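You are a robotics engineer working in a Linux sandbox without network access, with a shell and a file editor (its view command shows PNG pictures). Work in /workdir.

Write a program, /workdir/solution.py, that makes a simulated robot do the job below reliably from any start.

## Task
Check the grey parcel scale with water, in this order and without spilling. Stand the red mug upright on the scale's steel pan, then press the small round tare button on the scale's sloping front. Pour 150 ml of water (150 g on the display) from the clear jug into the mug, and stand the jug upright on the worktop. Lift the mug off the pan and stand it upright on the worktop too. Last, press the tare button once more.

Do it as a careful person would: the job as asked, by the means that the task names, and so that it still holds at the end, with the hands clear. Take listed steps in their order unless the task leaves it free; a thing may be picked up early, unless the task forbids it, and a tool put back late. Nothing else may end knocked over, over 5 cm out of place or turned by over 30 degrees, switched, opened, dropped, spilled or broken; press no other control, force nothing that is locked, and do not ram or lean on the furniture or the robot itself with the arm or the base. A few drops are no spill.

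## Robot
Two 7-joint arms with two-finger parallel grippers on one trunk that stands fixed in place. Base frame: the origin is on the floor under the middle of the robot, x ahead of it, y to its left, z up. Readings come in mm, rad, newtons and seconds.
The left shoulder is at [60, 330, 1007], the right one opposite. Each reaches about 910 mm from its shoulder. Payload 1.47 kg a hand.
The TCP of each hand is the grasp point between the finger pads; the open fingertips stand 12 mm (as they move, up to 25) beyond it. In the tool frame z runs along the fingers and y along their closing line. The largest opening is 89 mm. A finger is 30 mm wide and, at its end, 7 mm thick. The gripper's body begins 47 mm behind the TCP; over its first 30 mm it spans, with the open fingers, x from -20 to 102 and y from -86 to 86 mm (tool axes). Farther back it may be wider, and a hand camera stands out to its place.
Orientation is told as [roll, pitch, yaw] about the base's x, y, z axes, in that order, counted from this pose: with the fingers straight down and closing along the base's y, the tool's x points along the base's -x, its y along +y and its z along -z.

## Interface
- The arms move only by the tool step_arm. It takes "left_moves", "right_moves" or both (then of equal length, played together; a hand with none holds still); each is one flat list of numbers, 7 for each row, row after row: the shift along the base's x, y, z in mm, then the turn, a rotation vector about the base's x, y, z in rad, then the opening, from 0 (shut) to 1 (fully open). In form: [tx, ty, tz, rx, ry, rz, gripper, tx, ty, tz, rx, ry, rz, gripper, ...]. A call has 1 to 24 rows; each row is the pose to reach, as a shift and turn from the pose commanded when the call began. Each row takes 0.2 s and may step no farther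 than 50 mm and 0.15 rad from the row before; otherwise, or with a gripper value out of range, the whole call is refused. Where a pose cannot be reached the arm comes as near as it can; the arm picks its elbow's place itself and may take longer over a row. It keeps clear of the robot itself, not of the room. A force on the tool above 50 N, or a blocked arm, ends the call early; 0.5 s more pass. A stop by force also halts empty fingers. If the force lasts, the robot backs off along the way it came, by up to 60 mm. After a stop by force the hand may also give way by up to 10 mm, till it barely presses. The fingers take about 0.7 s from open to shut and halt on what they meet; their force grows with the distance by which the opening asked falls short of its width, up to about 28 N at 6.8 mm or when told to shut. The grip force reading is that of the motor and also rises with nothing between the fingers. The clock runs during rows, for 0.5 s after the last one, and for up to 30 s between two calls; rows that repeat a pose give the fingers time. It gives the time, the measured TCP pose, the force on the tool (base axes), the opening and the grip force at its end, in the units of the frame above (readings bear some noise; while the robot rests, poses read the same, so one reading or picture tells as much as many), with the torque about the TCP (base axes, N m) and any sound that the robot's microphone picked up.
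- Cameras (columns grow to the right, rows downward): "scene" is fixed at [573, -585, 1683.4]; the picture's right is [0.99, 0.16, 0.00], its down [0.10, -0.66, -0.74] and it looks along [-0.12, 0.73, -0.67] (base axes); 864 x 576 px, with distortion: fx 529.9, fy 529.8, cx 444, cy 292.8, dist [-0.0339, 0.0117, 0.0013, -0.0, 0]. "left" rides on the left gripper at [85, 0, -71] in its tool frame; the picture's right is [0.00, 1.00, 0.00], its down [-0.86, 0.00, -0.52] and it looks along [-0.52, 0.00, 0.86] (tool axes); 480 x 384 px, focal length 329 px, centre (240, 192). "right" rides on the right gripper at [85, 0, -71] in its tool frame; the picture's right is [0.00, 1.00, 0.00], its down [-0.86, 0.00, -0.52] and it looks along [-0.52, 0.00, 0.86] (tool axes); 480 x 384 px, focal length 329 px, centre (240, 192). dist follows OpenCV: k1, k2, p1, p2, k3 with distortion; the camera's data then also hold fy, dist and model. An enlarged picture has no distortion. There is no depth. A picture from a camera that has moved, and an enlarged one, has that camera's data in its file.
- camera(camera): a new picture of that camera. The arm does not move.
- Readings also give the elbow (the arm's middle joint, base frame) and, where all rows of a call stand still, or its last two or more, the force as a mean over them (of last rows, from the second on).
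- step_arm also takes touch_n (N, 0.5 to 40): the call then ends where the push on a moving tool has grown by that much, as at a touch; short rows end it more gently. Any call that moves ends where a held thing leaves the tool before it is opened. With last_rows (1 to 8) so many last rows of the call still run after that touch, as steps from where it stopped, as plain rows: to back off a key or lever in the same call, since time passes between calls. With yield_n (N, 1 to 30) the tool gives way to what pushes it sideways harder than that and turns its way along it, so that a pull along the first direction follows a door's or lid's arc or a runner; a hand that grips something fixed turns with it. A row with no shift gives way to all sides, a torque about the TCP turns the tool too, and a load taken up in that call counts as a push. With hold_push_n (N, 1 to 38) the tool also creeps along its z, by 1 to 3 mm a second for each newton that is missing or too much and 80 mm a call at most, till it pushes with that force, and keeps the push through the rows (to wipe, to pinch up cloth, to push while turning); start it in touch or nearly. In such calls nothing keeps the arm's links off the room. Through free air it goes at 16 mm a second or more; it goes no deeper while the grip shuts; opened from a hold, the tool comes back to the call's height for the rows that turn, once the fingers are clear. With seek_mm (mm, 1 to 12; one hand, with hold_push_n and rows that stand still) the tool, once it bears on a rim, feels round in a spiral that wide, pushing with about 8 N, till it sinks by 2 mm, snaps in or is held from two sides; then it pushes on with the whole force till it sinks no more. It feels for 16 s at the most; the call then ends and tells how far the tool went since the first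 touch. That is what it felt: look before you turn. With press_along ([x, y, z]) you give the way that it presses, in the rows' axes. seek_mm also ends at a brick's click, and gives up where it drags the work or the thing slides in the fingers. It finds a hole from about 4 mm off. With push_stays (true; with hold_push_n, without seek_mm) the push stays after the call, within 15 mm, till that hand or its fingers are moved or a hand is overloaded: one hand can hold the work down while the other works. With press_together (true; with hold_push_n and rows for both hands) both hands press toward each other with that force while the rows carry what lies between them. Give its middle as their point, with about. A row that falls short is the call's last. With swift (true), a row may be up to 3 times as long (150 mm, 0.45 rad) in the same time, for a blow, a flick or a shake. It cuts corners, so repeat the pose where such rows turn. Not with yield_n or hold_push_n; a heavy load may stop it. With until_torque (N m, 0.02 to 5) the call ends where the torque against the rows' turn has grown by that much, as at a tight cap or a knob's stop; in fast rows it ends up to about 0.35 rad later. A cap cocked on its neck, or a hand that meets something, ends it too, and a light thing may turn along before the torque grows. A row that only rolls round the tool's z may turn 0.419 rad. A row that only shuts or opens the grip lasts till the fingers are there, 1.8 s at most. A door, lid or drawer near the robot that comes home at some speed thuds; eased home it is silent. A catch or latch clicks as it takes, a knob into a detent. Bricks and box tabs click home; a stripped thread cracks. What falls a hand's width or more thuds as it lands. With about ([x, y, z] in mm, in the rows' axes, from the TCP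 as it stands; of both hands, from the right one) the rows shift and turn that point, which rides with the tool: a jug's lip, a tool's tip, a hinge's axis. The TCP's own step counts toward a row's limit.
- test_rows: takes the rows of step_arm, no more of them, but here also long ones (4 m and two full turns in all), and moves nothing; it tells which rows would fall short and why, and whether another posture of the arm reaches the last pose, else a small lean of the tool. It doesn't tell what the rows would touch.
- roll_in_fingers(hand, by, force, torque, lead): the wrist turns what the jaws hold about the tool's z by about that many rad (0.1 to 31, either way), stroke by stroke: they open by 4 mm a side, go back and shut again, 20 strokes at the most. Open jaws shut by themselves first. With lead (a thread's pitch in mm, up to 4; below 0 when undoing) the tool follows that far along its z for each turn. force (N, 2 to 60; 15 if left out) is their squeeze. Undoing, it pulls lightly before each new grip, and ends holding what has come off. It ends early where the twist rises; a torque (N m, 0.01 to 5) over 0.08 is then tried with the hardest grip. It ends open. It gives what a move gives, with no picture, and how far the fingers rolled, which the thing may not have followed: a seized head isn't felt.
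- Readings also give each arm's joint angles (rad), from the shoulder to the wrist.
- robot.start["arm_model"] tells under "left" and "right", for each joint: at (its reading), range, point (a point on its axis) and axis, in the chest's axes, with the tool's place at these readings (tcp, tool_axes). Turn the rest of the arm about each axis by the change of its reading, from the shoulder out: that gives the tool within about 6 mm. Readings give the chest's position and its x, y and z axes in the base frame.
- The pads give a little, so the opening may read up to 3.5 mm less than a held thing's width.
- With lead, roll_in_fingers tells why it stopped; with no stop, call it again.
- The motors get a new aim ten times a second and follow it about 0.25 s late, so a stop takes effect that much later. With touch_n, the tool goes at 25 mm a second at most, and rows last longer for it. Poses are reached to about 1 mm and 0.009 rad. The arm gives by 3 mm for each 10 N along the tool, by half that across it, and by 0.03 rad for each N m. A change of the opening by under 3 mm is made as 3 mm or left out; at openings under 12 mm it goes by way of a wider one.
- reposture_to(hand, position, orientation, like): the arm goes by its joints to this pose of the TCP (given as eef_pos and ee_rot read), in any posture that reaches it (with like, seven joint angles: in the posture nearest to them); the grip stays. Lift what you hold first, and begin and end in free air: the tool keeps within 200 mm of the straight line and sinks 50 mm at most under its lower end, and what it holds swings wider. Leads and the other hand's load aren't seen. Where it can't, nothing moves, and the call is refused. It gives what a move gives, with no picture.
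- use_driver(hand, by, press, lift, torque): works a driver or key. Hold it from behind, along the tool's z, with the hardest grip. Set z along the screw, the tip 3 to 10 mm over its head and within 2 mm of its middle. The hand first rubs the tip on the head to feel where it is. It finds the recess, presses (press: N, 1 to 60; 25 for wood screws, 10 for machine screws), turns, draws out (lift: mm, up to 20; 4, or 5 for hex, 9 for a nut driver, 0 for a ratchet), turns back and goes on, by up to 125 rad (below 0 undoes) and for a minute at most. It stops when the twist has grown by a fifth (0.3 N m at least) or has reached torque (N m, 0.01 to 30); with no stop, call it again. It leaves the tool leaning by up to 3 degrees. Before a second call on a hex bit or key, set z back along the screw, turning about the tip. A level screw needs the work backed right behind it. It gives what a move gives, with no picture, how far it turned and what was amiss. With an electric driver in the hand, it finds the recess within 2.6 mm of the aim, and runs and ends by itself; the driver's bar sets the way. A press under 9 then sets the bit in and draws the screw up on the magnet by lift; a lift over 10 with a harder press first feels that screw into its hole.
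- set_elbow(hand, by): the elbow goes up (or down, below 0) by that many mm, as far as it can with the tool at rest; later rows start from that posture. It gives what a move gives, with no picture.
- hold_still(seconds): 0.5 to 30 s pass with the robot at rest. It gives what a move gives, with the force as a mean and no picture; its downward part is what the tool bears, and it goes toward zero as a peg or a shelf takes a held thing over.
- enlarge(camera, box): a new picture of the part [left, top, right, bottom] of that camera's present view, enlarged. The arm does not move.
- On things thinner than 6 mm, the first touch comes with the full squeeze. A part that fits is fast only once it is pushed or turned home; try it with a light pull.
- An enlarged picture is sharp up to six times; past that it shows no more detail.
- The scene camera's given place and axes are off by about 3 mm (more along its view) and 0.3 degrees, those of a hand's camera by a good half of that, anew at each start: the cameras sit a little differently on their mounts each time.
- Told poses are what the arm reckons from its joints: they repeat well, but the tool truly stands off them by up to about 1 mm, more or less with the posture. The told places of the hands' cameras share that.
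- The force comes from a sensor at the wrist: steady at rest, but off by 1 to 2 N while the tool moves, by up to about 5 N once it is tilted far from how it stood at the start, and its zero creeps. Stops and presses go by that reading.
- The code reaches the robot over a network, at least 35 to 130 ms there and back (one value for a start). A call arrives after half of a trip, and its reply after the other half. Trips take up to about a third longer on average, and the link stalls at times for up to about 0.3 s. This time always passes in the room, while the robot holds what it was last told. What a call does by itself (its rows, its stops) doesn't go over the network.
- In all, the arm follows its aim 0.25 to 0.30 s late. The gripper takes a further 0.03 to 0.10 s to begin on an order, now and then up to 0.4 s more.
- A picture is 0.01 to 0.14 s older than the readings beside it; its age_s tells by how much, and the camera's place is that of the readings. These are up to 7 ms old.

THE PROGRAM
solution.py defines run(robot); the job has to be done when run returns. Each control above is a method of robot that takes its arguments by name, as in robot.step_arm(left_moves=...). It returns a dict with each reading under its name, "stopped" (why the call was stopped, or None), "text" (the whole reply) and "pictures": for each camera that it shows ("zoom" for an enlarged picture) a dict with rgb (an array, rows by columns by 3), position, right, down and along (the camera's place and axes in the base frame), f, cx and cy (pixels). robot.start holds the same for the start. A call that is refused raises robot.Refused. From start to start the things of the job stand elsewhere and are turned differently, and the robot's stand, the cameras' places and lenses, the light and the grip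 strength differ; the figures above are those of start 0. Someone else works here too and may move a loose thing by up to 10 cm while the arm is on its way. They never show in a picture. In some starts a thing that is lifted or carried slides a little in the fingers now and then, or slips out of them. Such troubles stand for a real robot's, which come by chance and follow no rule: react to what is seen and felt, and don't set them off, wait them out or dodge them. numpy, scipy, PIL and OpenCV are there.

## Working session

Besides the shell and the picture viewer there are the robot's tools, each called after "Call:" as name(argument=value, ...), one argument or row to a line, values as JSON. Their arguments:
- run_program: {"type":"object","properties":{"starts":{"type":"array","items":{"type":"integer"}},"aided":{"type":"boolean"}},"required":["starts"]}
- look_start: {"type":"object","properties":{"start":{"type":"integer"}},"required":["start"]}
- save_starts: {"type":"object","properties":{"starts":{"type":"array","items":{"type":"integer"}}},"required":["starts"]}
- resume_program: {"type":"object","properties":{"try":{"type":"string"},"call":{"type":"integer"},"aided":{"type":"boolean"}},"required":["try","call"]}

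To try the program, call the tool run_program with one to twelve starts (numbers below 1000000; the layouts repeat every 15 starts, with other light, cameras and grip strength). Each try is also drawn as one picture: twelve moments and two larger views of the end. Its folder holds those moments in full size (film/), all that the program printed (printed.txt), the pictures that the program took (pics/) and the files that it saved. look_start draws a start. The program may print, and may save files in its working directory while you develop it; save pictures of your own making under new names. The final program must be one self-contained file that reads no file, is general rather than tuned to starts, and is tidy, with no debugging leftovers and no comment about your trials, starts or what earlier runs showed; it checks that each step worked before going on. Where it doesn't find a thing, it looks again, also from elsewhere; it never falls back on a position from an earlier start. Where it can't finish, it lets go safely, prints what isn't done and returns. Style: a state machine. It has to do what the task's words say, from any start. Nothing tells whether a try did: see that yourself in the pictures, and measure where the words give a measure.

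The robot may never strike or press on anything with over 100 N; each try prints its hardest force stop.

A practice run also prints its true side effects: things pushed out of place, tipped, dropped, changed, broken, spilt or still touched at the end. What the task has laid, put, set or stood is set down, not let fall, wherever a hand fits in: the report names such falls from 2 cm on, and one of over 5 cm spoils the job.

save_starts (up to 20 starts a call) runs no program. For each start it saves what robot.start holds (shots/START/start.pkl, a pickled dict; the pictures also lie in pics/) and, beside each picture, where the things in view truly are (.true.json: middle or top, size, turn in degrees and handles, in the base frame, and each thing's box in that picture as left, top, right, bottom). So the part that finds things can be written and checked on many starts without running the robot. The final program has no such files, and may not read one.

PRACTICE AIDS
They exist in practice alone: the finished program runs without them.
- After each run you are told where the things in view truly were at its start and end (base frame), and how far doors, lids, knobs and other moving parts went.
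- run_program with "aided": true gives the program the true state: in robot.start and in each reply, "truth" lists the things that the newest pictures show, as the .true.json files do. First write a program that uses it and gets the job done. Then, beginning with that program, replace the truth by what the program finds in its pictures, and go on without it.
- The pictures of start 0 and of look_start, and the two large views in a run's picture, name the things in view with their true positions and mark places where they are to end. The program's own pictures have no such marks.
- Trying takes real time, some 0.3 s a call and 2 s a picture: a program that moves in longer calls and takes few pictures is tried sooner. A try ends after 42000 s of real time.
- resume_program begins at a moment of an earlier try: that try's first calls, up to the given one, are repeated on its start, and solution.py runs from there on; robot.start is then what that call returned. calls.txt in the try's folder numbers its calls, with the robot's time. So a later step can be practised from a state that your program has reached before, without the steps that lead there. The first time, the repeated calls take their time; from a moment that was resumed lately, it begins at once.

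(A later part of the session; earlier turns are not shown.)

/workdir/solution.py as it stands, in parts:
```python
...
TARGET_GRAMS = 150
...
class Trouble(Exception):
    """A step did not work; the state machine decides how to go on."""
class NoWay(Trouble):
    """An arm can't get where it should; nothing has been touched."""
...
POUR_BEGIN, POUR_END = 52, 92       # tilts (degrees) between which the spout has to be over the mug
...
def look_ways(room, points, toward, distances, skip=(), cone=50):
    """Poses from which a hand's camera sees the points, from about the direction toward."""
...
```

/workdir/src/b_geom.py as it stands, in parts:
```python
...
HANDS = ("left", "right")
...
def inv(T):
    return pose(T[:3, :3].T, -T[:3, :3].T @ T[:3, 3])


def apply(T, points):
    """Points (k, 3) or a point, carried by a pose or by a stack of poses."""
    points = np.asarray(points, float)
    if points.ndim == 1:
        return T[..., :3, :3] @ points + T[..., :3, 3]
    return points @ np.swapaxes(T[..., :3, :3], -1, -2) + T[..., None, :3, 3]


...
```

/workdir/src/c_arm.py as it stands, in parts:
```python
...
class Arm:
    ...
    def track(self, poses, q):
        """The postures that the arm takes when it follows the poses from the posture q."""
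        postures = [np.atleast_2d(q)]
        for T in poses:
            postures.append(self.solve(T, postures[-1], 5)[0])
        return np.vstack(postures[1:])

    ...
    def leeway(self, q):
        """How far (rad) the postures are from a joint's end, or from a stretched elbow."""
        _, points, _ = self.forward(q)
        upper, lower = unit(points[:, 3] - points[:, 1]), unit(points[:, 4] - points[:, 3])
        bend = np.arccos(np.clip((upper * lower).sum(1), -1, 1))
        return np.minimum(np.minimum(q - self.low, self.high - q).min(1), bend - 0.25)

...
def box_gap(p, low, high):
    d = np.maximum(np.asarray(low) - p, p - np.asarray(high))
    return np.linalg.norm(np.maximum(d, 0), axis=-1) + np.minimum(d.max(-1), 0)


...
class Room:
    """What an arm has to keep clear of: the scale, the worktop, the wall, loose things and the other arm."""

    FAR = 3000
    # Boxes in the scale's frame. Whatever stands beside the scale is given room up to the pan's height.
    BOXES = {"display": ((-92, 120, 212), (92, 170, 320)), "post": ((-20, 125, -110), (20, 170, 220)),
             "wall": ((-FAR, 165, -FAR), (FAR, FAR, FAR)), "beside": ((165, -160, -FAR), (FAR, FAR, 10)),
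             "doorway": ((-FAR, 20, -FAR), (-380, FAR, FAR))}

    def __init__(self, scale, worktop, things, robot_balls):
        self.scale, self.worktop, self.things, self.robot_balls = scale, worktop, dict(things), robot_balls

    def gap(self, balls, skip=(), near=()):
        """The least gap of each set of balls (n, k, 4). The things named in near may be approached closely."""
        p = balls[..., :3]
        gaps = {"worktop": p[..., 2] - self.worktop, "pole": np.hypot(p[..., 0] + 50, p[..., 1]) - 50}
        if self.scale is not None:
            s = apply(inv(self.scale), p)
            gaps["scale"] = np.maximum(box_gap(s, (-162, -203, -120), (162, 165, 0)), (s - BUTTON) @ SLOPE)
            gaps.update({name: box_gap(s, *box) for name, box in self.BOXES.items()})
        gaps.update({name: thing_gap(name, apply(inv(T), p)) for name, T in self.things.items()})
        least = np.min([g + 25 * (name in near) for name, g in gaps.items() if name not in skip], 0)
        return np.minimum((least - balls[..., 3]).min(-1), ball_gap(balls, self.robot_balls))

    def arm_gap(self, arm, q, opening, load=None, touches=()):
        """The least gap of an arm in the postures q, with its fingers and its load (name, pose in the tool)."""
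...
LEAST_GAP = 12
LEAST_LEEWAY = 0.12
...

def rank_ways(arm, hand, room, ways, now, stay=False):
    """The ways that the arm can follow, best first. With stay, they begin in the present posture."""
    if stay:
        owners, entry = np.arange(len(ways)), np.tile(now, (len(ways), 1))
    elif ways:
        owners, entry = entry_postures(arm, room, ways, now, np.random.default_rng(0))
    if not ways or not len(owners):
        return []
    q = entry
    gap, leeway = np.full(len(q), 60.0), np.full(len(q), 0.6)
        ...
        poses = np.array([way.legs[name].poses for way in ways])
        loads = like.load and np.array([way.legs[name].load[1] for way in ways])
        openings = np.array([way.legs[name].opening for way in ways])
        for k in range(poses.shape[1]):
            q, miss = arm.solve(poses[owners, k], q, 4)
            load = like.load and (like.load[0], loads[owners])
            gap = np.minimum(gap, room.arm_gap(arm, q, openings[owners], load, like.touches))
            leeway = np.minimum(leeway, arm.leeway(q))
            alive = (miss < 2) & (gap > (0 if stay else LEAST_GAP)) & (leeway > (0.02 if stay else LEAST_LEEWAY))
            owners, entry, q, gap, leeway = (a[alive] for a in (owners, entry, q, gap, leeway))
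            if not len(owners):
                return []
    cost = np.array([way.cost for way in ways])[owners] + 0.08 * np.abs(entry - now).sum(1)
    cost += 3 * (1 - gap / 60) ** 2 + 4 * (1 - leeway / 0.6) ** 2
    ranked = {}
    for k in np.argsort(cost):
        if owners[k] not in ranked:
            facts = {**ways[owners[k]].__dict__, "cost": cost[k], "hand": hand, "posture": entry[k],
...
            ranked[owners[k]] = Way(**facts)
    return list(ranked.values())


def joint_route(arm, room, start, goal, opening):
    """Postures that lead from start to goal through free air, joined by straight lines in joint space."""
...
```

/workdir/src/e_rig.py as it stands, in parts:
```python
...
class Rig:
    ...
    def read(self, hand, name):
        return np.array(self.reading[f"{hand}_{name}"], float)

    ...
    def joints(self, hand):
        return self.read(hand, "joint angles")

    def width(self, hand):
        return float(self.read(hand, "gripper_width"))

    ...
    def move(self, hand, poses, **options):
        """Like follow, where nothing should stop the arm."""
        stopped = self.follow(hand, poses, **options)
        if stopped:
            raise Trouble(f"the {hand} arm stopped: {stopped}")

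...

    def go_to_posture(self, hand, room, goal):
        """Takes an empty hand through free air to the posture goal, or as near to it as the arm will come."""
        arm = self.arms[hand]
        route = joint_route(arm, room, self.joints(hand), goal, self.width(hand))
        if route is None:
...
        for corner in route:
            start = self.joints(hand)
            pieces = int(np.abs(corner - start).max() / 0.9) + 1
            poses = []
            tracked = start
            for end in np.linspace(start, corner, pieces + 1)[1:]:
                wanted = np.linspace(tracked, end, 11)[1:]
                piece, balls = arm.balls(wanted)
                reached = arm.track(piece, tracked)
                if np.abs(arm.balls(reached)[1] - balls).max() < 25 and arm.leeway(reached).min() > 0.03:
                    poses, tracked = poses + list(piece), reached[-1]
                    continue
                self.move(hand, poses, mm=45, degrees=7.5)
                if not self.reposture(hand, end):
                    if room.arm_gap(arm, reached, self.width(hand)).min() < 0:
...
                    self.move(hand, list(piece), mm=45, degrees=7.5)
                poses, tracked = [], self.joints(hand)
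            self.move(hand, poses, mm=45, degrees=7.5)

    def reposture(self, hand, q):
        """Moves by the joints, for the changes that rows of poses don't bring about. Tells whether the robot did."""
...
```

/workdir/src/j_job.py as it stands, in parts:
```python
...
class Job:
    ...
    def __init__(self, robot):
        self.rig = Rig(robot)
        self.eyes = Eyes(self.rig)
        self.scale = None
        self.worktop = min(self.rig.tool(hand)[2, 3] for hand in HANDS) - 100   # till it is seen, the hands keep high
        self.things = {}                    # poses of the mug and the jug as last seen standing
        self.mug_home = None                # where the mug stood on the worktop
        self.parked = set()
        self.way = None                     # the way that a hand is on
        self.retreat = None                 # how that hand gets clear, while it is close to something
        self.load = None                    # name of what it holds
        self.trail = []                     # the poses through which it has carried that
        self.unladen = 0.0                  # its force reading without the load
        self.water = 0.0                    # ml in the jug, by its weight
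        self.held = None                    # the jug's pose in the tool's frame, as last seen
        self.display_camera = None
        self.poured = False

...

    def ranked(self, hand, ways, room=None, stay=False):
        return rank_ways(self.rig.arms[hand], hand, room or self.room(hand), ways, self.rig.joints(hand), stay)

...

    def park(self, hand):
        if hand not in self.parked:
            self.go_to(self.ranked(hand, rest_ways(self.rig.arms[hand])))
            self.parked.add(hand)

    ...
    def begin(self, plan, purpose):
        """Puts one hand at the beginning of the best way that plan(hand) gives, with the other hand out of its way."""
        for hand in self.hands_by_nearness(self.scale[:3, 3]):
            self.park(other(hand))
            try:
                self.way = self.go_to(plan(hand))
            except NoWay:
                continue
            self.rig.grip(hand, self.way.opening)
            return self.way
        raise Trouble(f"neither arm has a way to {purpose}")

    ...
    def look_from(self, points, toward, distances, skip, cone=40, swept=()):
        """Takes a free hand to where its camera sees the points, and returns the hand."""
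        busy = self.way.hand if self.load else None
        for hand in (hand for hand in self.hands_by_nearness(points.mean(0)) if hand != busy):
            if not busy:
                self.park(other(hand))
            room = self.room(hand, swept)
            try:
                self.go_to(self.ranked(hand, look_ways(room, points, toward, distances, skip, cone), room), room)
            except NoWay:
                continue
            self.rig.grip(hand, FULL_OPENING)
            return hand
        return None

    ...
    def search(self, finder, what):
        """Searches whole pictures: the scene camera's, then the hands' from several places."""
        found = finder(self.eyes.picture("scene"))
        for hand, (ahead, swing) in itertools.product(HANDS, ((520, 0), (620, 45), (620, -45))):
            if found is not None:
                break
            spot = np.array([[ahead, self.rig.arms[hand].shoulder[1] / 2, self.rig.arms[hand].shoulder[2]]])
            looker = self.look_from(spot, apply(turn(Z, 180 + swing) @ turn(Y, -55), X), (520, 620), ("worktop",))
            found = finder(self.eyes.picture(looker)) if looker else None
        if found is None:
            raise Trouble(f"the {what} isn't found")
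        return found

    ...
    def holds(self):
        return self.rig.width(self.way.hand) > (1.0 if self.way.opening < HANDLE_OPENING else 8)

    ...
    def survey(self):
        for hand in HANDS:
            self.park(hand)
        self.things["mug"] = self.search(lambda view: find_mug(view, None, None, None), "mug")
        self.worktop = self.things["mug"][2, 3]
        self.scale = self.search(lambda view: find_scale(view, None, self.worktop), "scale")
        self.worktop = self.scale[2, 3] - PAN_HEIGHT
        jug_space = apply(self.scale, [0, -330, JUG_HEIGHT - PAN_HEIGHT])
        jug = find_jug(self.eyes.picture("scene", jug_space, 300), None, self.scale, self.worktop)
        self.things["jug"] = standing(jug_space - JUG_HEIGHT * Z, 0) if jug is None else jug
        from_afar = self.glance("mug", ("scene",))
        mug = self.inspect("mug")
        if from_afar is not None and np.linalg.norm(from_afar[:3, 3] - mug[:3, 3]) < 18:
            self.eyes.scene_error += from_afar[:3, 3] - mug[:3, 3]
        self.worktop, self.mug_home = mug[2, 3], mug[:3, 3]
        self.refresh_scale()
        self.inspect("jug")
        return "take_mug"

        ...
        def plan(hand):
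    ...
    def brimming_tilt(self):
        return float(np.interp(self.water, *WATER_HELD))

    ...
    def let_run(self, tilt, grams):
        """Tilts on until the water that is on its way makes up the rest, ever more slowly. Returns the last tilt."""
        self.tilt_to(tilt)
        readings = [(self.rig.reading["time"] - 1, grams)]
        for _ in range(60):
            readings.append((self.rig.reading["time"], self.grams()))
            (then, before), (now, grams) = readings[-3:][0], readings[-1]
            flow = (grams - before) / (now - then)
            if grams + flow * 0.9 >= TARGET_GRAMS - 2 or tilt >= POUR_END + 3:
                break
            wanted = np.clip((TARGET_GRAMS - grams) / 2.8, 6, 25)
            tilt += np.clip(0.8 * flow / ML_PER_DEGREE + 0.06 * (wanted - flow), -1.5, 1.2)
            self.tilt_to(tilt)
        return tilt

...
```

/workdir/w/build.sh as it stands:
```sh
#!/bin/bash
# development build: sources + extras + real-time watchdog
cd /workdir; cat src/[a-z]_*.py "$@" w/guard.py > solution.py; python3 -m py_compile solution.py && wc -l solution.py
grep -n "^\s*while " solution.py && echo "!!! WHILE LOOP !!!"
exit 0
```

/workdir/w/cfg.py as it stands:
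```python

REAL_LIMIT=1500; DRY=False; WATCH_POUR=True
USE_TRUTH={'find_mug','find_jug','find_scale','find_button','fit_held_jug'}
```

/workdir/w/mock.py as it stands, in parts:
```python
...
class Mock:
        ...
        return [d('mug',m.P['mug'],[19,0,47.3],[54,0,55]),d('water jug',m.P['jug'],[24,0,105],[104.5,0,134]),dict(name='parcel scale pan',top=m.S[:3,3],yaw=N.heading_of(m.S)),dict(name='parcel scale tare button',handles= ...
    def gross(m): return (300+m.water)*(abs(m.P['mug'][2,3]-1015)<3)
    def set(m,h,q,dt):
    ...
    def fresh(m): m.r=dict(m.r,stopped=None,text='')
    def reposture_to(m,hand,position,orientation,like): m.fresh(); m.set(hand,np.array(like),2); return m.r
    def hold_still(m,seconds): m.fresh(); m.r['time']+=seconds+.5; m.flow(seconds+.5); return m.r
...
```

```bash
cd /workdir && python3 - <<'EOF'
s=open('src/c_arm.py').read()
s=s.replace('''        gaps = {"worktop": p[..., 2] - self.worktop, "pole": np.hypot(p[..., 0] + 50, p[..., 1]) - 50}
        if self.scale is not None:
            s = apply(inv(self.scale), p)
''','''        gaps = {"pole": np.hypot(p[..., 0] + 50, p[..., 1]) - 50}
        if self.scale is None:
            gaps["unseen"] = box_gap(p, (250, -self.FAR, -self.FAR), (self.FAR, self.FAR, self.worktop))
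        else:
            s = apply(inv(self.scale), p)
            gaps["worktop"] = p[..., 2] - self.worktop
''')
s=s.replace('''the wall, loose things and the other arm."""
''','''the wall, loose things and the other arm.

    While the scale has not been found, all that lies ahead of the robot and under the height worktop counts as taken.
    """
''')
open('src/c_arm.py','w').write(s)
s=open('src/j_job.py').read()
s=s.replace("for hand in HANDS) - 100   # till","for hand in HANDS) - 70    # till")
s=s.replace('''        self.things["mug"] = self.search(lambda view: find_mug(view, None, None, None), "mug")
        self.worktop = self.things["mug"][2, 3]
        self.scale = self.search(lambda view: find_scale(view, None, self.worktop), "scale")
''','''        mug = self.things["mug"] = self.search(lambda view: find_mug(view, None, None, None), "mug")
        self.scale = self.search(lambda view: find_scale(view, None, mug[2, 3]), "scale")
''').replace('(520, 620), ("worktop",))','(520, 620), ("unseen",))')
open('src/j_job.py','w').write(s)
EOF
w/build.sh w/cfg.py w/shadow.py; cd /tmp/mock && OMP_NUM_THREADS=1 timeout 250 python3 /workdir/w/mock.py 1 | grep -v " v[0-9]* find" | cut -c1-170
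```

```text
1539 solution.py
[   0.0|   0] == survey
[   0.0|   0]   reposture left off by 0.00
[   2.0|   0]   reposture left off by 0.00
[   4.0|   0]   reposture right off by 0.00
[   6.0|   0]   reposture right off by 0.00
[  10.7|   1]   reposture right off by 0.00
[  12.7|   1]    look_from right cpu 0
[  14.8|   1]    look_from right cpu 0
[  14.8|   1] == take_mug
[  20.0|   5]   reposture left off by 0.00
[  22.0|   5]    begin left cost 2.1 open 89 pitch 72 heading -134 q [ 0.6  0.4 -0.3  1.3  0.4  1.3 -1. ] cpu 4
[  31.0|   5]    pick_up weight 3.0 width 78.0 cpu 0
[  31.0|   5] == stand_mug
[  38.4|   5]   stop: touch
[  43.0|   5]    lower 16.3 over deepest, F [0.  0.  8.2] cpu 0
[  43.0|   5]    release F [0.  0.  8.2] unladen -0.0 dz 101.6
[  46.0|   5] == tare
[  49.6|   6]    begin left cost 2.3 open 89 pitch 74 heading 0 q [ 0.8  0.2 -0.4  1.6 -0.2  1.3  0.7] cpu 0
[  52.2|   6]   stop: touch
[  52.2|   6]    heard: click
[  57.2|   6]   v15 display scene 0 
[  57.2|   6] == take_jug
[  59.3|   6]   reposture left off by 0.00
[  64.2|   6]    look_from right cpu 1
[  70.2|   7]   reposture left off by 0.00
[  72.9|   8]    begin left cost 1.9 open 48 pitch 15 heading 163 q [ 1.4 -1.2 -1.3  2.7 -2.1  0.1  1. ] cpu 1
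[  84.9|   8]    pick_up weight 12.0 width 17.0 cpu 0
[  84.9|   8] == aim
[  97.2|   8]   v22 fit_held_jug ['scene'] [ 485.1  368.1 1098.5] -197 tilt 46.0 in hand [0. 0. 0.] bar [-0. -0. -0.] 0.0s
[  97.2|   8]   v23 display scene 0 tilt 46.00  Fz -12.0
[  99.7|   8]   v24 fit_held_jug ['scene'] [ 458.6  376.  1091.4] -197 tilt 61.0 in hand [0. 0. 0.] bar [-0. -0. -0.] 0.0s
[  99.7|   8] == pour
[  99.7|   8]   v25 display scene 0 tilt 61.00  Fz -12.0
[ 101.0|   8]   v26 display scene 0 tilt 72.91  Fz -12.0
[ 101.7|   8]   v27 display scene 0 tilt 74.11  Fz -12.0
[ 102.4|   8]   v28 display scene 0 tilt 75.31  Fz -12.0
[ 103.1|   8]    true tilt 76.5 lip off (jug heading axes) [ 9.  0. 22.] water 333
[ 103.1|   8]   v29 display scene 0 tilt 76.51  Fz -12.0
[ 103.8|   8]   v30 display scene 0 tilt 77.71  Fz -12.0
[ 104.5|   8]   v31 display scene 0 tilt 78.91  Fz -12.0
[ 105.2|   8]   v32 display scene 0 tilt 80.11  Fz -12.0
[ 105.9|   8]    true tilt 81.3 lip off (jug heading axes) [ 9.  0. 22.] water 333
[ 105.9|   8]   v33 display scene 0 tilt 81.31  Fz -12.0
[ 106.6|   8]   v34 display scene 0 tilt 82.51  Fz -12.0
[ 107.3|   8]   v35 display scene 0 tilt 83.71  Fz -12.0
[ 108.0|   8]   v36 display scene 0 tilt 84.91  Fz -12.0
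[ 108.7|   8]    true tilt 86.1 lip off (jug heading axes) [ 9.  0. 22.] water 333
[ 108.7|   8]   v37 display scene 0 tilt 86.11  Fz -12.0
[ 109.4|   8]   v38 display scene 0 tilt 87.31  Fz -12.0
[ 110.1|   8]   v39 display scene 0 tilt 88.51  Fz -12.0
[ 110.8|   8]   v40 display scene 0 tilt 89.71  Fz -12.0
[ 111.5|   8]    true tilt 90.9 lip off (jug heading axes) [ 9. -0. 22.] water 333
[ 111.5|   8]   v41 display scene 0 tilt 90.91  Fz -12.0
[ 112.2|   8]   v42 display scene 0 tilt 92.11  Fz -12.0
[ 112.9|   8]   v43 display scene 0 tilt 93.31  Fz -12.0
[ 113.6|   8]   v44 display scene 0 tilt 94.51  Fz -12.0
[ 114.3|   8]    true tilt 95.7 lip off (jug heading axes) [ 9. -0. 22.] water 333
[ 114.3|   8]   v45 display scene 0 tilt 95.71  Fz -12.0
[ 116.6|   8]   v46 display scene 0 tilt 81.71  Fz -12.0
[ 117.9|   8]   v47 display scene 0 tilt 93.71  Fz -12.0
[ 118.6|   8]   v48 display scene 0 tilt 94.91  Fz -12.0
[ 119.3|   8]    true tilt 96.1 lip off (jug heading axes) [ 9. -0. 22.] water 333
[ 119.3|   8]   v49 display scene 0 tilt 96.11  Fz -12.0
[ 121.6|   8]   v50 display scene 0 tilt 82.11  Fz -12.0
[ 122.9|   8]   v51 display scene 0 tilt 94.11  Fz -12.0
[ 123.6|   8]   v52 display scene 0 tilt 95.31  Fz -12.0
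[ 124.9|   8]    true tilt 81.3 lip off (jug heading axes) [ 9. -0. 22.] water 333
[ 125.9|   8]   v53 display scene 0 tilt 81.31  Fz -12.0
[ 127.2|   8]   v54 display scene 0 tilt 93.31  Fz -12.0
[ 127.9|   8]   v55 display scene 0 tilt 94.51  Fz -12.0
[ 128.6|   8]   v56 display scene 0 tilt 95.71  Fz -12.0
[ 129.9|   8]    true tilt 81.7 lip off (jug heading axes) [ 9. -0. 22.] water 333
[ 133.2|   8]   v57 display scene 0 tilt 55.00  Fz -12.0
pouring 150 g: only 0 g are in the mug
[ 154.7|   8]   stop: touch
[ 159.1|   8]    lower 10.9 over deepest, F [0.  0.  0.3] cpu 0
[ 159.8|   8]    release F [ 0.  0. -3.] unladen -0.0 dz -3.0
[ 162.8|   8] == take_jug
[ 162.8|   8]   reposture left off by 0.00
[ 170.8|   9]    look_from right cpu 1
[ 176.8|  10]   reposture left off by 0.00
[ 178.8|  10]    begin left cost 1.9 open 48 pitch 15 heading 163 q [ 1.4 -1.2 -1.3  2.7 -2.1  0.1  1. ] cpu 1
[ 191.0|  10]    pick_up weight 12.0 width 17.0 cpu 0
[ 191.0|  10] == aim
[ 203.3|  10]   v64 fit_held_jug ['scene'] [ 485.1  368.1 1098.5] -197 tilt 46.0 in hand [0. 0. 0.] bar [ 0. -0. -0.] 0.0s
[ 203.3|  10]   v65 display scene 0 tilt 46.00  Fz -12.0
[ 205.8|  10]   v66 fit_held_jug ['scene'] [ 458.6  376.  1091.4] -197 tilt 61.0 in hand [0. 0. 0.] bar [ 0. -0. -0.] 0.0s
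[ 205.8|  10] == pour
[ 205.8|  10]   v67 display scene 0 tilt 61.00  Fz -12.0
[ 207.1|  10]   v68 display scene 0 tilt 72.91  Fz -12.0
[ 207.8|  10]   v69 display scene 0 tilt 74.11  Fz -12.0
[ 208.5|  10]    true tilt 75.3 lip off (jug heading axes) [ 9. -0. 22.] water 333
[ 208.5|  10]   v70 display scene 0 tilt 75.31  Fz -12.0
[ 209.2|  10]   v71 display scene 0 tilt 76.51  Fz -12.0
[ 209.9|  10]   v72 display scene 0 tilt 77.71  Fz -12.0
[ 210.6|  10]   v73 display scene 0 tilt 78.91  Fz -12.0
[ 211.3|  10]    true tilt 80.1 lip off (jug heading axes) [ 9. -0. 22.] water 333
[ 211.3|  10]   v74 display scene 0 tilt 80.11  Fz -12.0
[ 212.0|  10]   v75 display scene 0 tilt 81.31  Fz -12.0
[ 212.7|  10]   v76 display scene 0 tilt 82.51  Fz -12.0
[ 213.4|  10]   v77 display scene 0 tilt 83.71  Fz -12.0
[ 214.1|  10]    true tilt 84.9 lip off (jug heading axes) [ 9.  0. 22.] water 333
[ 214.1|  10]   v78 display scene 0 tilt 84.91  Fz -12.0
[ 214.8|  10]   v79 display scene 0 tilt 86.11  Fz -12.0
[ 215.5|  10]   v80 display scene 0 tilt 87.31  Fz -12.0
[ 216.2|  10]   v81 display scene 0 tilt 88.51  Fz -12.0
[ 216.9|  10]    true tilt 89.7 lip off (jug heading axes) [ 9.  0. 22.] water 333
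[ 216.9|  10]   v82 display scene 0 tilt 89.71  Fz -12.0
[ 217.6|  10]   v83 display scene 0 tilt 90.91  Fz -12.0
[ 218.3|  10]   v84 display scene 0 tilt 92.11  Fz -12.0
[ 219.0|  10]   v85 display scene 0 tilt 93.31  Fz -12.0
[ 219.7|  11]    true tilt 94.5 lip off (jug heading axes) [ 9.  0. 22.] water 333
[ 219.7|  11]   v86 display scene 0 tilt 94.51  Fz -12.0
[ 220.4|  11]   v87 display scene 0 tilt 95.71  Fz -12.0
[ 222.7|  11]   v88 display scene 0 tilt 81.71  Fz -12.0
[ 224.2|  11]   v89 display scene 0 tilt 93.71  Fz -12.0
[ 224.9|  11]    true tilt 94.9 lip off (jug heading axes) [ 9.  0. 22.] water 333
[ 224.9|  11]   v90 display scene 0 tilt 94.91  Fz -12.0
[ 225.6|  11]   v91 display scene 0 tilt 96.11  Fz -12.0
[ 227.9|  11]   v92 display scene 0 tilt 82.11  Fz -12.0
[ 229.4|  11]   v93 display scene 0 tilt 94.11  Fz -12.0
[ 230.1|  11]    true tilt 95.3 lip off (jug heading axes) [ 9.  0. 22.] water 333
[ 230.1|  11]   v94 display scene 0 tilt 95.31  Fz -12.0
[ 232.4|  11]   v95 display scene 0 tilt 81.31  Fz -12.0
[ 233.9|  11]   v96 display scene 0 tilt 93.31  Fz -12.0
[ 234.6|  11]   v97 display scene 0 tilt 94.51  Fz -12.0
[ 235.3|  11]    true tilt 95.7 lip off (jug heading axes) [ 9.  0. 22.] water 333
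[ 235.3|  11]   v98 display scene 0 tilt 95.71  Fz -12.0
[ 239.9|  11]   v99 display scene 0 tilt 55.00  Fz -12.0
pouring 150 g: only 0 g are in the mug
[ 261.4|  11]   stop: touch
[ 265.4|  11]    lower 15.4 over deepest, F [ 0.   0.  -4.1] cpu 0
[ 265.4|  11]   stop: touch
[ 267.5|  11]    release F [0. 0. 4.] unladen -0.0 dz -2.3
[ 270.5|  11] == take_jug
[ 270.5|  11]   reposture left off by 0.00
[ 280.4|  12]    look_from right cpu 1
[ 286.2|  13]   reposture left off by 0.00
[ 289.9|  13]    begin left cost 1.9 open 48 pitch 15 heading 163 q [ 1.4 -1.2 -1.3  2.7 -2.1  0.1  1. ] cpu 1
[ 302.1|  13]    pick_up weight 12.0 width 17.0 cpu 0
[ 302.1|  13] == aim
[ 314.4|  13]   v106 fit_held_jug ['scene'] [ 485.1  368.1 1098.5] -197 tilt 46.0 in hand [0. 0. 0.] bar [ 0. -0. -0.] 0.0s
[ 314.4|  13]   v107 display scene 0 tilt 46.00  Fz -12.0
[ 316.9|  13]   v108 fit_held_jug ['scene'] [ 458.6  376.  1091.4] -197 tilt 61.0 in hand [0. 0. 0.] bar [ 0. -0. -0.] 0.0s
[ 316.9|  13] == pour
[ 316.9|  13]   v109 display scene 0 tilt 61.00  Fz -12.0
[ 318.2|  13]   v110 display scene 0 tilt 72.91  Fz -12.0
[ 318.9|  13]    true tilt 74.1 lip off (jug heading axes) [ 9. -0. 22.] water 333
[ 318.9|  13]   v111 display scene 0 tilt 74.11  Fz -12.0
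[ 319.6|  13]   v112 display scene 0 tilt 75.31  Fz -12.0
[ 320.3|  13]   v113 display scene 0 tilt 76.51  Fz -12.0
[ 321.0|  13]   v114 display scene 0 tilt 77.71  Fz -12.0
[ 321.7|  13]    true tilt 78.9 lip off (jug heading axes) [ 9. -0. 22.] water 333
[ 321.7|  13]   v115 display scene 0 tilt 78.91  Fz -12.0
[ 322.4|  13]   v116 display scene 0 tilt 80.11  Fz -12.0
[ 323.1|  13]   v117 display scene 0 tilt 81.31  Fz -12.0
[ 323.8|  13]   v118 display scene 0 tilt 82.51  Fz -12.0
[ 324.5|  13]    true tilt 83.7 lip off (jug heading axes) [ 9. -0. 22.] water 333
[ 324.5|  13]   v119 display scene 0 tilt 83.71  Fz -12.0
[ 325.2|  13]   v120 display scene 0 tilt 84.91  Fz -12.0
[ 325.9|  13]   v121 display scene 0 tilt 86.11  Fz -12.0
[ 326.6|  13]   v122 display scene 0 tilt 87.31  Fz -12.0
[ 327.3|  13]    true tilt 88.5 lip off (jug heading axes) [ 9. -0. 22.] water 333
[ 327.3|  13]   v123 display scene 0 tilt 88.51  Fz -12.0
[ 328.0|  13]   v124 display scene 0 tilt 89.71  Fz -12.0
[ 328.7|  13]   v125 display scene 0 tilt 90.91  Fz -12.0
[ 329.4|  13]   v126 display scene 0 tilt 92.11  Fz -12.0
[ 330.1|  13]    true tilt 93.3 lip off (jug heading axes) [ 9. -0. 22.] water 333
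[ 330.1|  13]   v127 display scene 0 tilt 93.31  Fz -12.0
[ 330.8|  13]   v128 display scene 0 tilt 94.51  Fz -12.0
[ 331.5|  13]   v129 display scene 0 tilt 95.71  Fz -12.0
[ 333.8|  13]   v130 display scene 0 tilt 81.71  Fz -12.0
[ 335.3|  13]    true tilt 93.7 lip off (jug heading axes) [ 9. -0. 22.] water 333
[ 335.3|  13]   v131 display scene 0 tilt 93.71  Fz -12.0
[ 336.0|  13]   v132 display scene 0 tilt 94.91  Fz -12.0
[ 336.7|  13]   v133 display scene 0 tilt 96.11  Fz -12.0
[ 339.0|  13]   v134 display scene 0 tilt 82.11  Fz -12.0
[ 340.5|  14]    true tilt 94.1 lip off (jug heading axes) [ 9. -0. 22.] water 333
[ 340.5|  14]   v135 display scene 0 tilt 94.11  Fz -12.0
[ 341.2|  14]   v136 display scene 0 tilt 95.31  Fz -12.0
[ 343.5|  14]   v137 display scene 0 tilt 81.31  Fz -12.0
[ 344.8|  14]   v138 display scene 0 tilt 93.31  Fz -12.0
[ 345.5|  14]    true tilt 94.5 lip off (jug heading axes) [ 9. -0. 22.] water 333
[ 345.5|  14]   v139 display scene 0 tilt 94.51  Fz -12.0
[ 346.2|  14]   v140 display scene 0 tilt 95.71  Fz -12.0
[ 350.8|  14]   v141 display scene 0 tilt 55.00  Fz -12.0
pouring 150 g: only 0 g are in the mug
[ 372.3|  14]   stop: touch
[ 376.1|  14]    lower 17.6 over deepest, F [ 0.   0.  -3.9] cpu 0
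[ 376.1|  14]   stop: touch
[ 378.2|  14]    release F [0.  0.  6.9] unladen -0.0 dz -1.0
[ 381.2|  14] == take_jug
[ 381.2|  14]   reposture left off by 0.00
[ 389.9|  15]   reposture right off by 0.00
[ 391.9|  15]    look_from right cpu 1
[ 393.8|  15]   reposture right off by 0.00
[ 398.7|  16]   reposture left off by 0.00
[ 402.4|  16]    begin left cost 1.9 open 48 pitch 15 heading 163 q [ 1.4 -1.2 -1.3  2.7 -2.1  0.1  1. ] cpu 1
[ 414.6|  16]    pick_up weight 12.0 width 17.0 cpu 0
[ 414.6|  16] == aim
[ 426.9|  16]   v148 fit_held_jug ['scene'] [ 485.1  368.1 1098.5] -197 tilt 46.0 in hand [0. 0. 0.] bar [ 0. -0. -0.] 0.0s
[ 426.9|  16]   v149 display scene 0 tilt 46.00  Fz -12.0
[ 429.4|  16]   v150 fit_held_jug ['scene'] [ 458.6  376.  1091.4] -197 tilt 61.0 in hand [0. 0. 0.] bar [ 0. -0. -0.] 0.0s
[ 429.4|  16] == pour
[ 429.4|  16]   v151 display scene 0 tilt 61.00  Fz -12.0
[ 430.7|  16]    true tilt 72.9 lip off (jug heading axes) [ 9. -0. 22.] water 333
[ 430.7|  16]   v152 display scene 0 tilt 72.91  Fz -12.0
[ 431.4|  16]   v153 display scene 0 tilt 74.11  Fz -12.0
[ 432.1|  16]   v154 display scene 0 tilt 75.31  Fz -12.0
[ 432.8|  16]   v155 display scene 0 tilt 76.51  Fz -12.0
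[ 433.5|  16]    true tilt 77.7 lip off (jug heading axes) [ 9. -0. 22.] water 333
[ 433.5|  16]   v156 display scene 0 tilt 77.71  Fz -12.0
[ 434.2|  16]   v157 display scene 0 tilt 78.91  Fz -12.0
[ 434.9|  16]   v158 display scene 0 tilt 80.11  Fz -12.0
[ 435.6|  16]   v159 display scene 0 tilt 81.31  Fz -12.0
[ 436.3|  16]    true tilt 82.5 lip off (jug heading axes) [ 9. -0. 22.] water 333
[ 436.3|  16]   v160 display scene 0 tilt 82.51  Fz -12.0
[ 437.0|  16]   v161 display scene 0 tilt 83.71  Fz -12.0
[ 437.7|  16]   v162 display scene 0 tilt 84.91  Fz -12.0
[ 438.4|  16]   v163 display scene 0 tilt 86.11  Fz -12.0
[ 439.1|  16]    true tilt 87.3 lip off (jug heading axes) [ 9. -0. 22.] water 333
[ 439.1|  16]   v164 display scene 0 tilt 87.31  Fz -12.0
[ 439.8|  16]   v165 display scene 0 tilt 88.51  Fz -12.0
[ 440.5|  16]   v166 display scene 0 tilt 89.71  Fz -12.0
[ 441.2|  16]   v167 display scene 0 tilt 90.91  Fz -12.0
[ 441.9|  16]    true tilt 92.1 lip off (jug heading axes) [ 9. -0. 22.] water 333
[ 441.9|  16]   v168 display scene 0 tilt 92.11  Fz -12.0
[ 442.6|  16]   v169 display scene 0 tilt 93.31  Fz -12.0
[ 443.3|  16]   v170 display scene 0 tilt 94.51  Fz -12.0
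[ 444.0|  16]   v171 display scene 0 tilt 95.71  Fz -12.0
[ 445.3|  16]    true tilt 81.7 lip off (jug heading axes) [ 9. -0. 22.] water 333
[ 446.3|  16]   v172 display scene 0 tilt 81.71  Fz -12.0
[ 447.8|  16]   v173 display scene 0 tilt 93.71  Fz -12.0
[ 448.5|  16]   v174 display scene 0 tilt 94.91  Fz -12.0
[ 449.2|  16]   v175 display scene 0 tilt 96.11  Fz -12.0
[ 450.5|  16]    true tilt 82.1 lip off (jug heading axes) [ 9. -0. 22.] water 333
[ 451.5|  16]   v176 display scene 0 tilt 82.11  Fz -12.0
[ 453.0|  16]   v177 display scene 0 tilt 94.11  Fz -12.0
[ 453.7|  16]   v178 display scene 0 tilt 95.31  Fz -12.0
[ 456.0|  16]   v179 display scene 0 tilt 81.31  Fz -12.0
[ 457.5|  16]    true tilt 93.3 lip off (jug heading axes) [ 9. -0. 22.] water 333
[ 457.5|  16]   v180 display scene 0 tilt 93.31  Fz -12.0
[ 458.2|  16]   v181 display scene 0 tilt 94.51  Fz -12.0
[ 458.9|  16]   v182 display scene 0 tilt 95.71  Fz -12.0
[ 463.5|  16]   v183 display scene 0 tilt 55.00  Fz -12.0
pouring 150 g: only 0 g are in the mug
[ 485.0|  17]   stop: touch
[ 488.8|  17]    lower 17.6 over deepest, F [ 0.  0. -1.] cpu 0
[ 488.8|  17]   stop: touch
[ 490.9|  17]    release F [0.  0.  9.8] unladen -0.0 dz -1.0
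[ 493.9|  17] == take_jug
[ 493.9|  17]   reposture left off by 0.00
[ 495.9|  17]   reposture left off by 0.00
[ 498.6|  17]    look_from left cpu 0
[ 500.5|  18]   reposture left off by 0.00
[ 502.5|  18]   reposture left off by 0.00
[ 505.2|  18]    begin left cost 1.7 open 48 pitch 15 heading 163 q [ 1.4 -1.2 -1.3  2.6 -2.2  0.1  1.1] cpu 1
[ 517.4|  18]    pick_up weight 12.0 width 17.0 cpu 0
[ 517.4|  18] == aim
[ 529.7|  18]   v190 fit_held_jug ['scene'] [ 485.1  368.1 1098.5] -197 tilt 46.0 in hand [0. 0. 0.] bar [ 0. -0. -0.] 0.0s
[ 529.7|  18]   v191 display scene 0 tilt 46.00  Fz -12.0
[ 532.2|  18]   v192 fit_held_jug ['scene'] [ 458.6  376.  1091.4] -197 tilt 61.0 in hand [0. 0. 0.] bar [ 0. -0. -0.] 0.0s
[ 532.2|  18] == pour
[ 532.2|  18]   v193 display scene 0 tilt 61.00  Fz -12.0
[ 533.5|  18]   v194 display scene 0 tilt 72.91  Fz -12.0
[ 534.2|  18]   v195 display scene 0 tilt 74.11  Fz -12.0
[ 534.9|  18]   v196 display scene 0 tilt 75.31  Fz -12.0
[ 535.6|  18]    true tilt 76.5 lip off (jug heading axes) [ 9.  0. 22.] water 333
[ 535.6|  18]   v197 display scene 0 tilt 76.51  Fz -12.0
[ 536.3|  18]   v198 display scene 0 tilt 77.71  Fz -12.0
[ 537.0|  18]   v199 display scene 0 tilt 78.91  Fz -12.0
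[ 537.7|  18]   v200 display scene 0 tilt 80.11  Fz -12.0
[ 538.4|  18]    true tilt 81.3 lip off (jug heading axes) [ 9. -0. 22.] water 333
[ 538.4|  18]   v201 display scene 0 tilt 81.31  Fz -12.0
[ 539.1|  18]   v202 display scene 0 tilt 82.51  Fz -12.0
[ 539.8|  18]   v203 display scene 0 tilt 83.71  Fz -12.0
[ 540.5|  18]   v204 display scene 0 tilt 84.91  Fz -12.0
[ 541.2|  19]    true tilt 86.1 lip off (jug heading axes) [ 9.  0. 22.] water 333
[ 541.2|  19]   v205 display scene 0 tilt 86.11  Fz -12.0
[ 541.9|  19]   v206 display scene 0 tilt 87.31  Fz -12.0
[ 542.6|  19]   v207 display scene 0 tilt 88.51  Fz -12.0
[ 543.3|  19]   v208 display scene 0 tilt 89.71  Fz -12.0
[ 544.0|  19]    true tilt 90.9 lip off (jug heading axes) [ 9.  0. 22.] water 333
[ 544.0|  19]   v209 display scene 0 tilt 90.91  Fz -12.0
[ 544.7|  19]   v210 display scene 0 tilt 92.11  Fz -12.0
[ 545.4|  19]   v211 display scene 0 tilt 93.31  Fz -12.0
[ 546.1|  19]   v212 display scene 0 tilt 94.51  Fz -12.0
[ 546.8|  19]    true tilt 95.7 lip off (jug heading axes) [ 9.  0. 22.] water 333
[ 546.8|  19]   v213 display scene 0 tilt 95.71  Fz -12.0
[ 549.1|  19]   v214 display scene 0 tilt 81.71  Fz -12.0
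[ 550.6|  19]   v215 display scene 0 tilt 93.71  Fz -12.0
[ 551.3|  19]   v216 display scene 0 tilt 94.91  Fz -12.0
[ 552.0|  19]    true tilt 96.1 lip off (jug heading axes) [ 9. -0. 22.] water 333
[ 552.0|  19]   v217 display scene 0 tilt 96.11  Fz -12.0
[ 554.3|  19]   v218 display scene 0 tilt 82.11  Fz -12.0
[ 555.8|  19]   v219 display scene 0 tilt 94.11  Fz -12.0
[ 556.5|  19]   v220 display scene 0 tilt 95.31  Fz -12.0
[ 557.8|  19]    true tilt 81.3 lip off (jug heading axes) [ 9. -0. 22.] water 333
[ 558.8|  19]   v221 display scene 0 tilt 81.31  Fz -12.0
[ 560.3|  19]   v222 display scene 0 tilt 93.31  Fz -12.0
[ 561.0|  19]   v223 display scene 0 tilt 94.51  Fz -12.0
[ 561.7|  19]   v224 display scene 0 tilt 95.71  Fz -12.0
[ 563.0|  19]    true tilt 81.7 lip off (jug heading axes) [ 9. -0. 22.] water 333
[ 566.3|  19]   v225 display scene 0 tilt 55.00  Fz -12.0
pouring 150 g: only 0 g are in the mug
[ 587.8|  19]   stop: touch
[ 591.4|  19]    lower 19.9 over deepest, F [ 0.   0.  -4.8] cpu 0
[ 591.4|  19]   stop: touch
[ 593.5|  19]    release F [0. 0. 7.] unladen -0.0 dz 0.9
Not done: pouring 150 g, and the steps after it.
mock ended after 19 s, robot time 596
```

```bash
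cd /workdir && python3 - <<'EOF'
s=open('w/mock.py').read(); s=s.replace("-1015)<3)","-1015)<8)"); open('w/mock.py','w').write(s)
s=open('src/e_rig.py').read()
a=s.index("    def go_to_posture"); b=s.index("    def reposture")
s=s[:a]+'''    def go_to_posture(self, hand, room, goal, will_do):
        """Takes an empty hand through free air to the posture goal, or to one near it of which will_do holds.

        Rows of poses leave the elbow to the robot, so they are used as far as they keep the arm near to its route.
        """
        arm, opening = self.arms[hand], self.width(hand)
        route = joint_route(arm, room, self.joints(hand), goal, opening)
        if route is None:
            raise NoWay(f"no free way for the {hand} arm")
        corners = [self.joints(hand), *route]
        ends = [q for a, b in zip(corners, corners[1:]) for q in np.linspace(a, b, int(np.abs(b - a).max() / 0.9) + 2)[1:]]
        for k, end in enumerate(ends):
            rest = [self.joints(hand), *ends[k:]]
            wanted = np.vstack([np.linspace(a, b, 11)[1:] for a, b in zip(rest, rest[1:])])
            poses, balls = arm.balls(wanted)
            reached = arm.track(poses, rest[0])
            reached_poses, reached_balls = arm.balls(reached)
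            gap = room.arm_gap(arm, reached, opening)
            safe = ((gap > np.minimum(25, room.arm_gap(arm, wanted, opening) - 5)) & (arm.leeway(reached) > 0.03)
                    & (np.abs(reached_poses - poses).max((1, 2)) < 1))
            if safe.all() and will_do(reached[-1]):
                self.move(hand, list(poses), mm=45, degrees=7.5)
                return
            on_route = safe[:10].all() and np.abs(reached_balls - balls)[:10].max() < 20 and k < len(ends) - 1
            if on_route or not self.reposture(hand, end):
                if not safe[:10].all():
                    raise NoWay(f"the {hand} arm can't change its posture")
                self.move(hand, list(poses[:10]), mm=45, degrees=7.5)

'''+s[b:]
open('src/e_rig.py','w').write(s)
s=open('src/c_arm.py').read()
s=s.replace('''def rank_ways(arm, hand, room, ways, now, stay=False):
    """The ways that the arm can follow, best first. With stay, they begin in the present posture."""''','''def rank_ways(arm, hand, room, ways, now, stay=False, caution=1.0):
    """The ways that the arm can follow, best first. With stay, they begin in the posture now."""''')
s=s.replace("(gap > (0 if stay else LEAST_GAP)) & (leeway > (0.02 if stay else LEAST_LEEWAY))","(gap > caution * LEAST_GAP) & (leeway > caution * LEAST_LEEWAY)")
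s=s.replace('''"plain_cost": ways[owners[k]].cost}''','''"plain_cost": ways[owners[k]].__dict__.get("plain_cost", ways[owners[k]].cost)}''') if False else s
open('src/c_arm.py','w').write(s)
s=open('src/j_job.py').read()
a=s.index("    def ranked"); b=s.index("    def park")
s=s[:a]+'''    def ranked(self, hand, ways, room=None):
        return rank_ways(self.rig.arms[hand], hand, room or self.room(hand), ways, self.rig.joints(hand))

    def go_to(self, hand, ways, room=None):
        """Goes to the beginning of the first of the ranked ways that can be reached, and returns that way."""
        arm, room = self.rig.arms[hand], room or self.room(hand)
        for way in ways[:4]:
            def will_do(q, caution=1.0):
                return np.abs(q - way.posture).max() < 0.8 and bool(rank_ways(arm, hand, room, [way], q, True, caution))

            self.parked.discard(hand)
            try:
                self.rig.go_to_posture(hand, room, way.posture, will_do)
            except NoWay:
                continue
            if will_do(self.rig.joints(hand), 0.3):
                return way
        raise NoWay(f"no way for the {hand} arm")

'''+s[b:]
s=s.replace("self.go_to(self.ranked(hand, rest_ways","self.go_to(hand, self.ranked(hand, rest_ways").replace("self.go_to(plan(hand))","self.go_to(hand, plan(hand))")
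s=s.replace('''                self.go_to(self.ranked(hand, look_ways(room, points, toward, distances, skip, cone), room), room)''','''                self.go_to(hand, self.ranked(hand, look_ways(room, points, toward, distances, skip, cone), room), room)''')
s=s.replace('''            if grams + flow * 0.9 >= TARGET_GRAMS - 2 or tilt >= POUR_END + 3:
                break
''','''            if grams + flow * 0.9 >= TARGET_GRAMS - 2:
                break
            if tilt > min(self.brimming_tilt() + 12 + (grams - first) / 20, POUR_END + 5):
                raise Trouble("the water doesn't reach the mug")
''').replace('''        readings = [(self.rig.reading["time"] - 1, grams)]
''','''        first, readings = grams, [(self.rig.reading["time"] - 1, grams)]
''')
open('src/j_job.py','w').write(s)
EOF
w/build.sh w/cfg.py w/shadow.py; cat > w/mockall.sh <<'EOF'
#!/bin/bash
cd /tmp/mock; cp /workdir/solution.py s.py
for s in ${@:-$(seq 0 14)}; do echo $s; done | OMP_NUM_THREADS=1 xargs -P2 -I{} sh -c 'timeout 200 python3 /workdir/w/mock.py {} s.py > m{}.txt 2>&1'
for s in ${@:-$(seq 0 14)}; do echo "$s: rep $(grep -c reposture m$s.txt) look $(grep look_from m$s.txt | sed 's/.*look_from \(.\).*/\1/' | tr -d '\n') | $(grep begin m$s.txt | head -5| sed 's/.*begin \(.\)[a-z]* cost \([0-9.]*\) open \([0-9]*\) pitch \([-0-9]*\).*/\1\2o\3p\4/' | tr '\n' ' ') | $(grep -v '^\[' m$s.txt | sed 's/The scale is checked./OK/;s/mock ended after//' | uniq | tail -5 | cut -c1-110 | tr '\n' ';')"; done
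EOF
chmod +x w/mockall.sh; w/mockall.sh
```

```text
1548 solution.py
0: rep 0 look lll | l1.7o89p60 l3.5o89p68 l1.3o48p30 l2.1o89p72 l3.4o89p87  | 145 g poured;OK; 20 s, robot time 174;
1: rep 1 look rrr | l2.1o89p72 l2.3o89p74 l2.0o48p15 l2.3o89p72 l2.1o89p59  | 145 g poured;OK; 19 s, robot time 189;
2: rep 4 look rlllrl | l3.2o89p72 l3.2o89p74 l1.7o48p30 l1.8o89p45 l3.4o89p74  | 145 g poured;OK; 19 s, robot time 196;
3: rep 2 look rll | l3.1o89p72 l4.6o89p87 l3.9o48p15 l3.4o89p72 l4.5o89p87  | 145 g poured;OK; 16 s, robot time 187;
4: rep 1 look rll | l1.4o89p60 l2.9o89p68 l1.3o48p30 l1.8o89p72 l2.9o89p68  | 145 g poured;OK; 20 s, robot time 175;
5: rep 0 look rll | l1.5o89p45 l4.2o89p49 l1.5o48p30 l1.7o89p45 l4.2o89p49  | 145 g poured;OK; 15 s, robot time 175;
6: rep 3 look llllrl | l1.5o89p72 l0.7o89p59 l2.7o48p30 l1.5o89p72 l0.9o89p59  | 145 g poured;OK; 22 s, robot time 201;
7: rep 2 look lll | l1.9o89p72 l3.8o89p68 l1.4o48p30 l1.7o89p84 l3.7o89p68  | 145 g poured;OK; 20 s, robot time 175;
8: rep 0 look rrr | l2.0o89p72 l0.5o89p59 l2.0o48p45 l1.5o89p60 l0.6o89p59  | 145 g poured;OK; 22 s, robot time 178;
9: rep 1 look rlllrl | l1.7o89p60 l1.9o89p74 l2.7o48p45 l2.0o89p72 l1.8o89p68  | 145 g poured;OK; 22 s, robot time 200;
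10: rep 1 look rrr | l1.5o89p60 l0.5o89p59 l1.8o48p45 l1.4o89p60 l0.5o89p59  | 145 g poured;OK; 21 s, robot time 179;
11: rep 1 look rlllrl | l1.5o89p60 l1.4o89p59 l3.3o48p45 l1.6o89p60 l1.5o89p59  | 145 g poured;OK; 23 s, robot time 215;
12: rep 1 look rll | l1.7o89p60 l0.4o89p59 l2.0o48p45 l1.5o89p45 l0.3o89p59  | 145 g poured;OK; 18 s, robot time 171;
13: rep 1 look rll | l3.7o36p60 l3.4o89p87 l1.1o48p15 l3.5o36p60 l3.4o89p87  | 145 g poured;OK; 55 s, robot time 174;
14: rep 1 look rl | l3.7o36p60  | pressing the tare button: neither arm has a way to press the button;Not done: pressing the tare button, and the steps after it.; 6 s, robot time 49;
```

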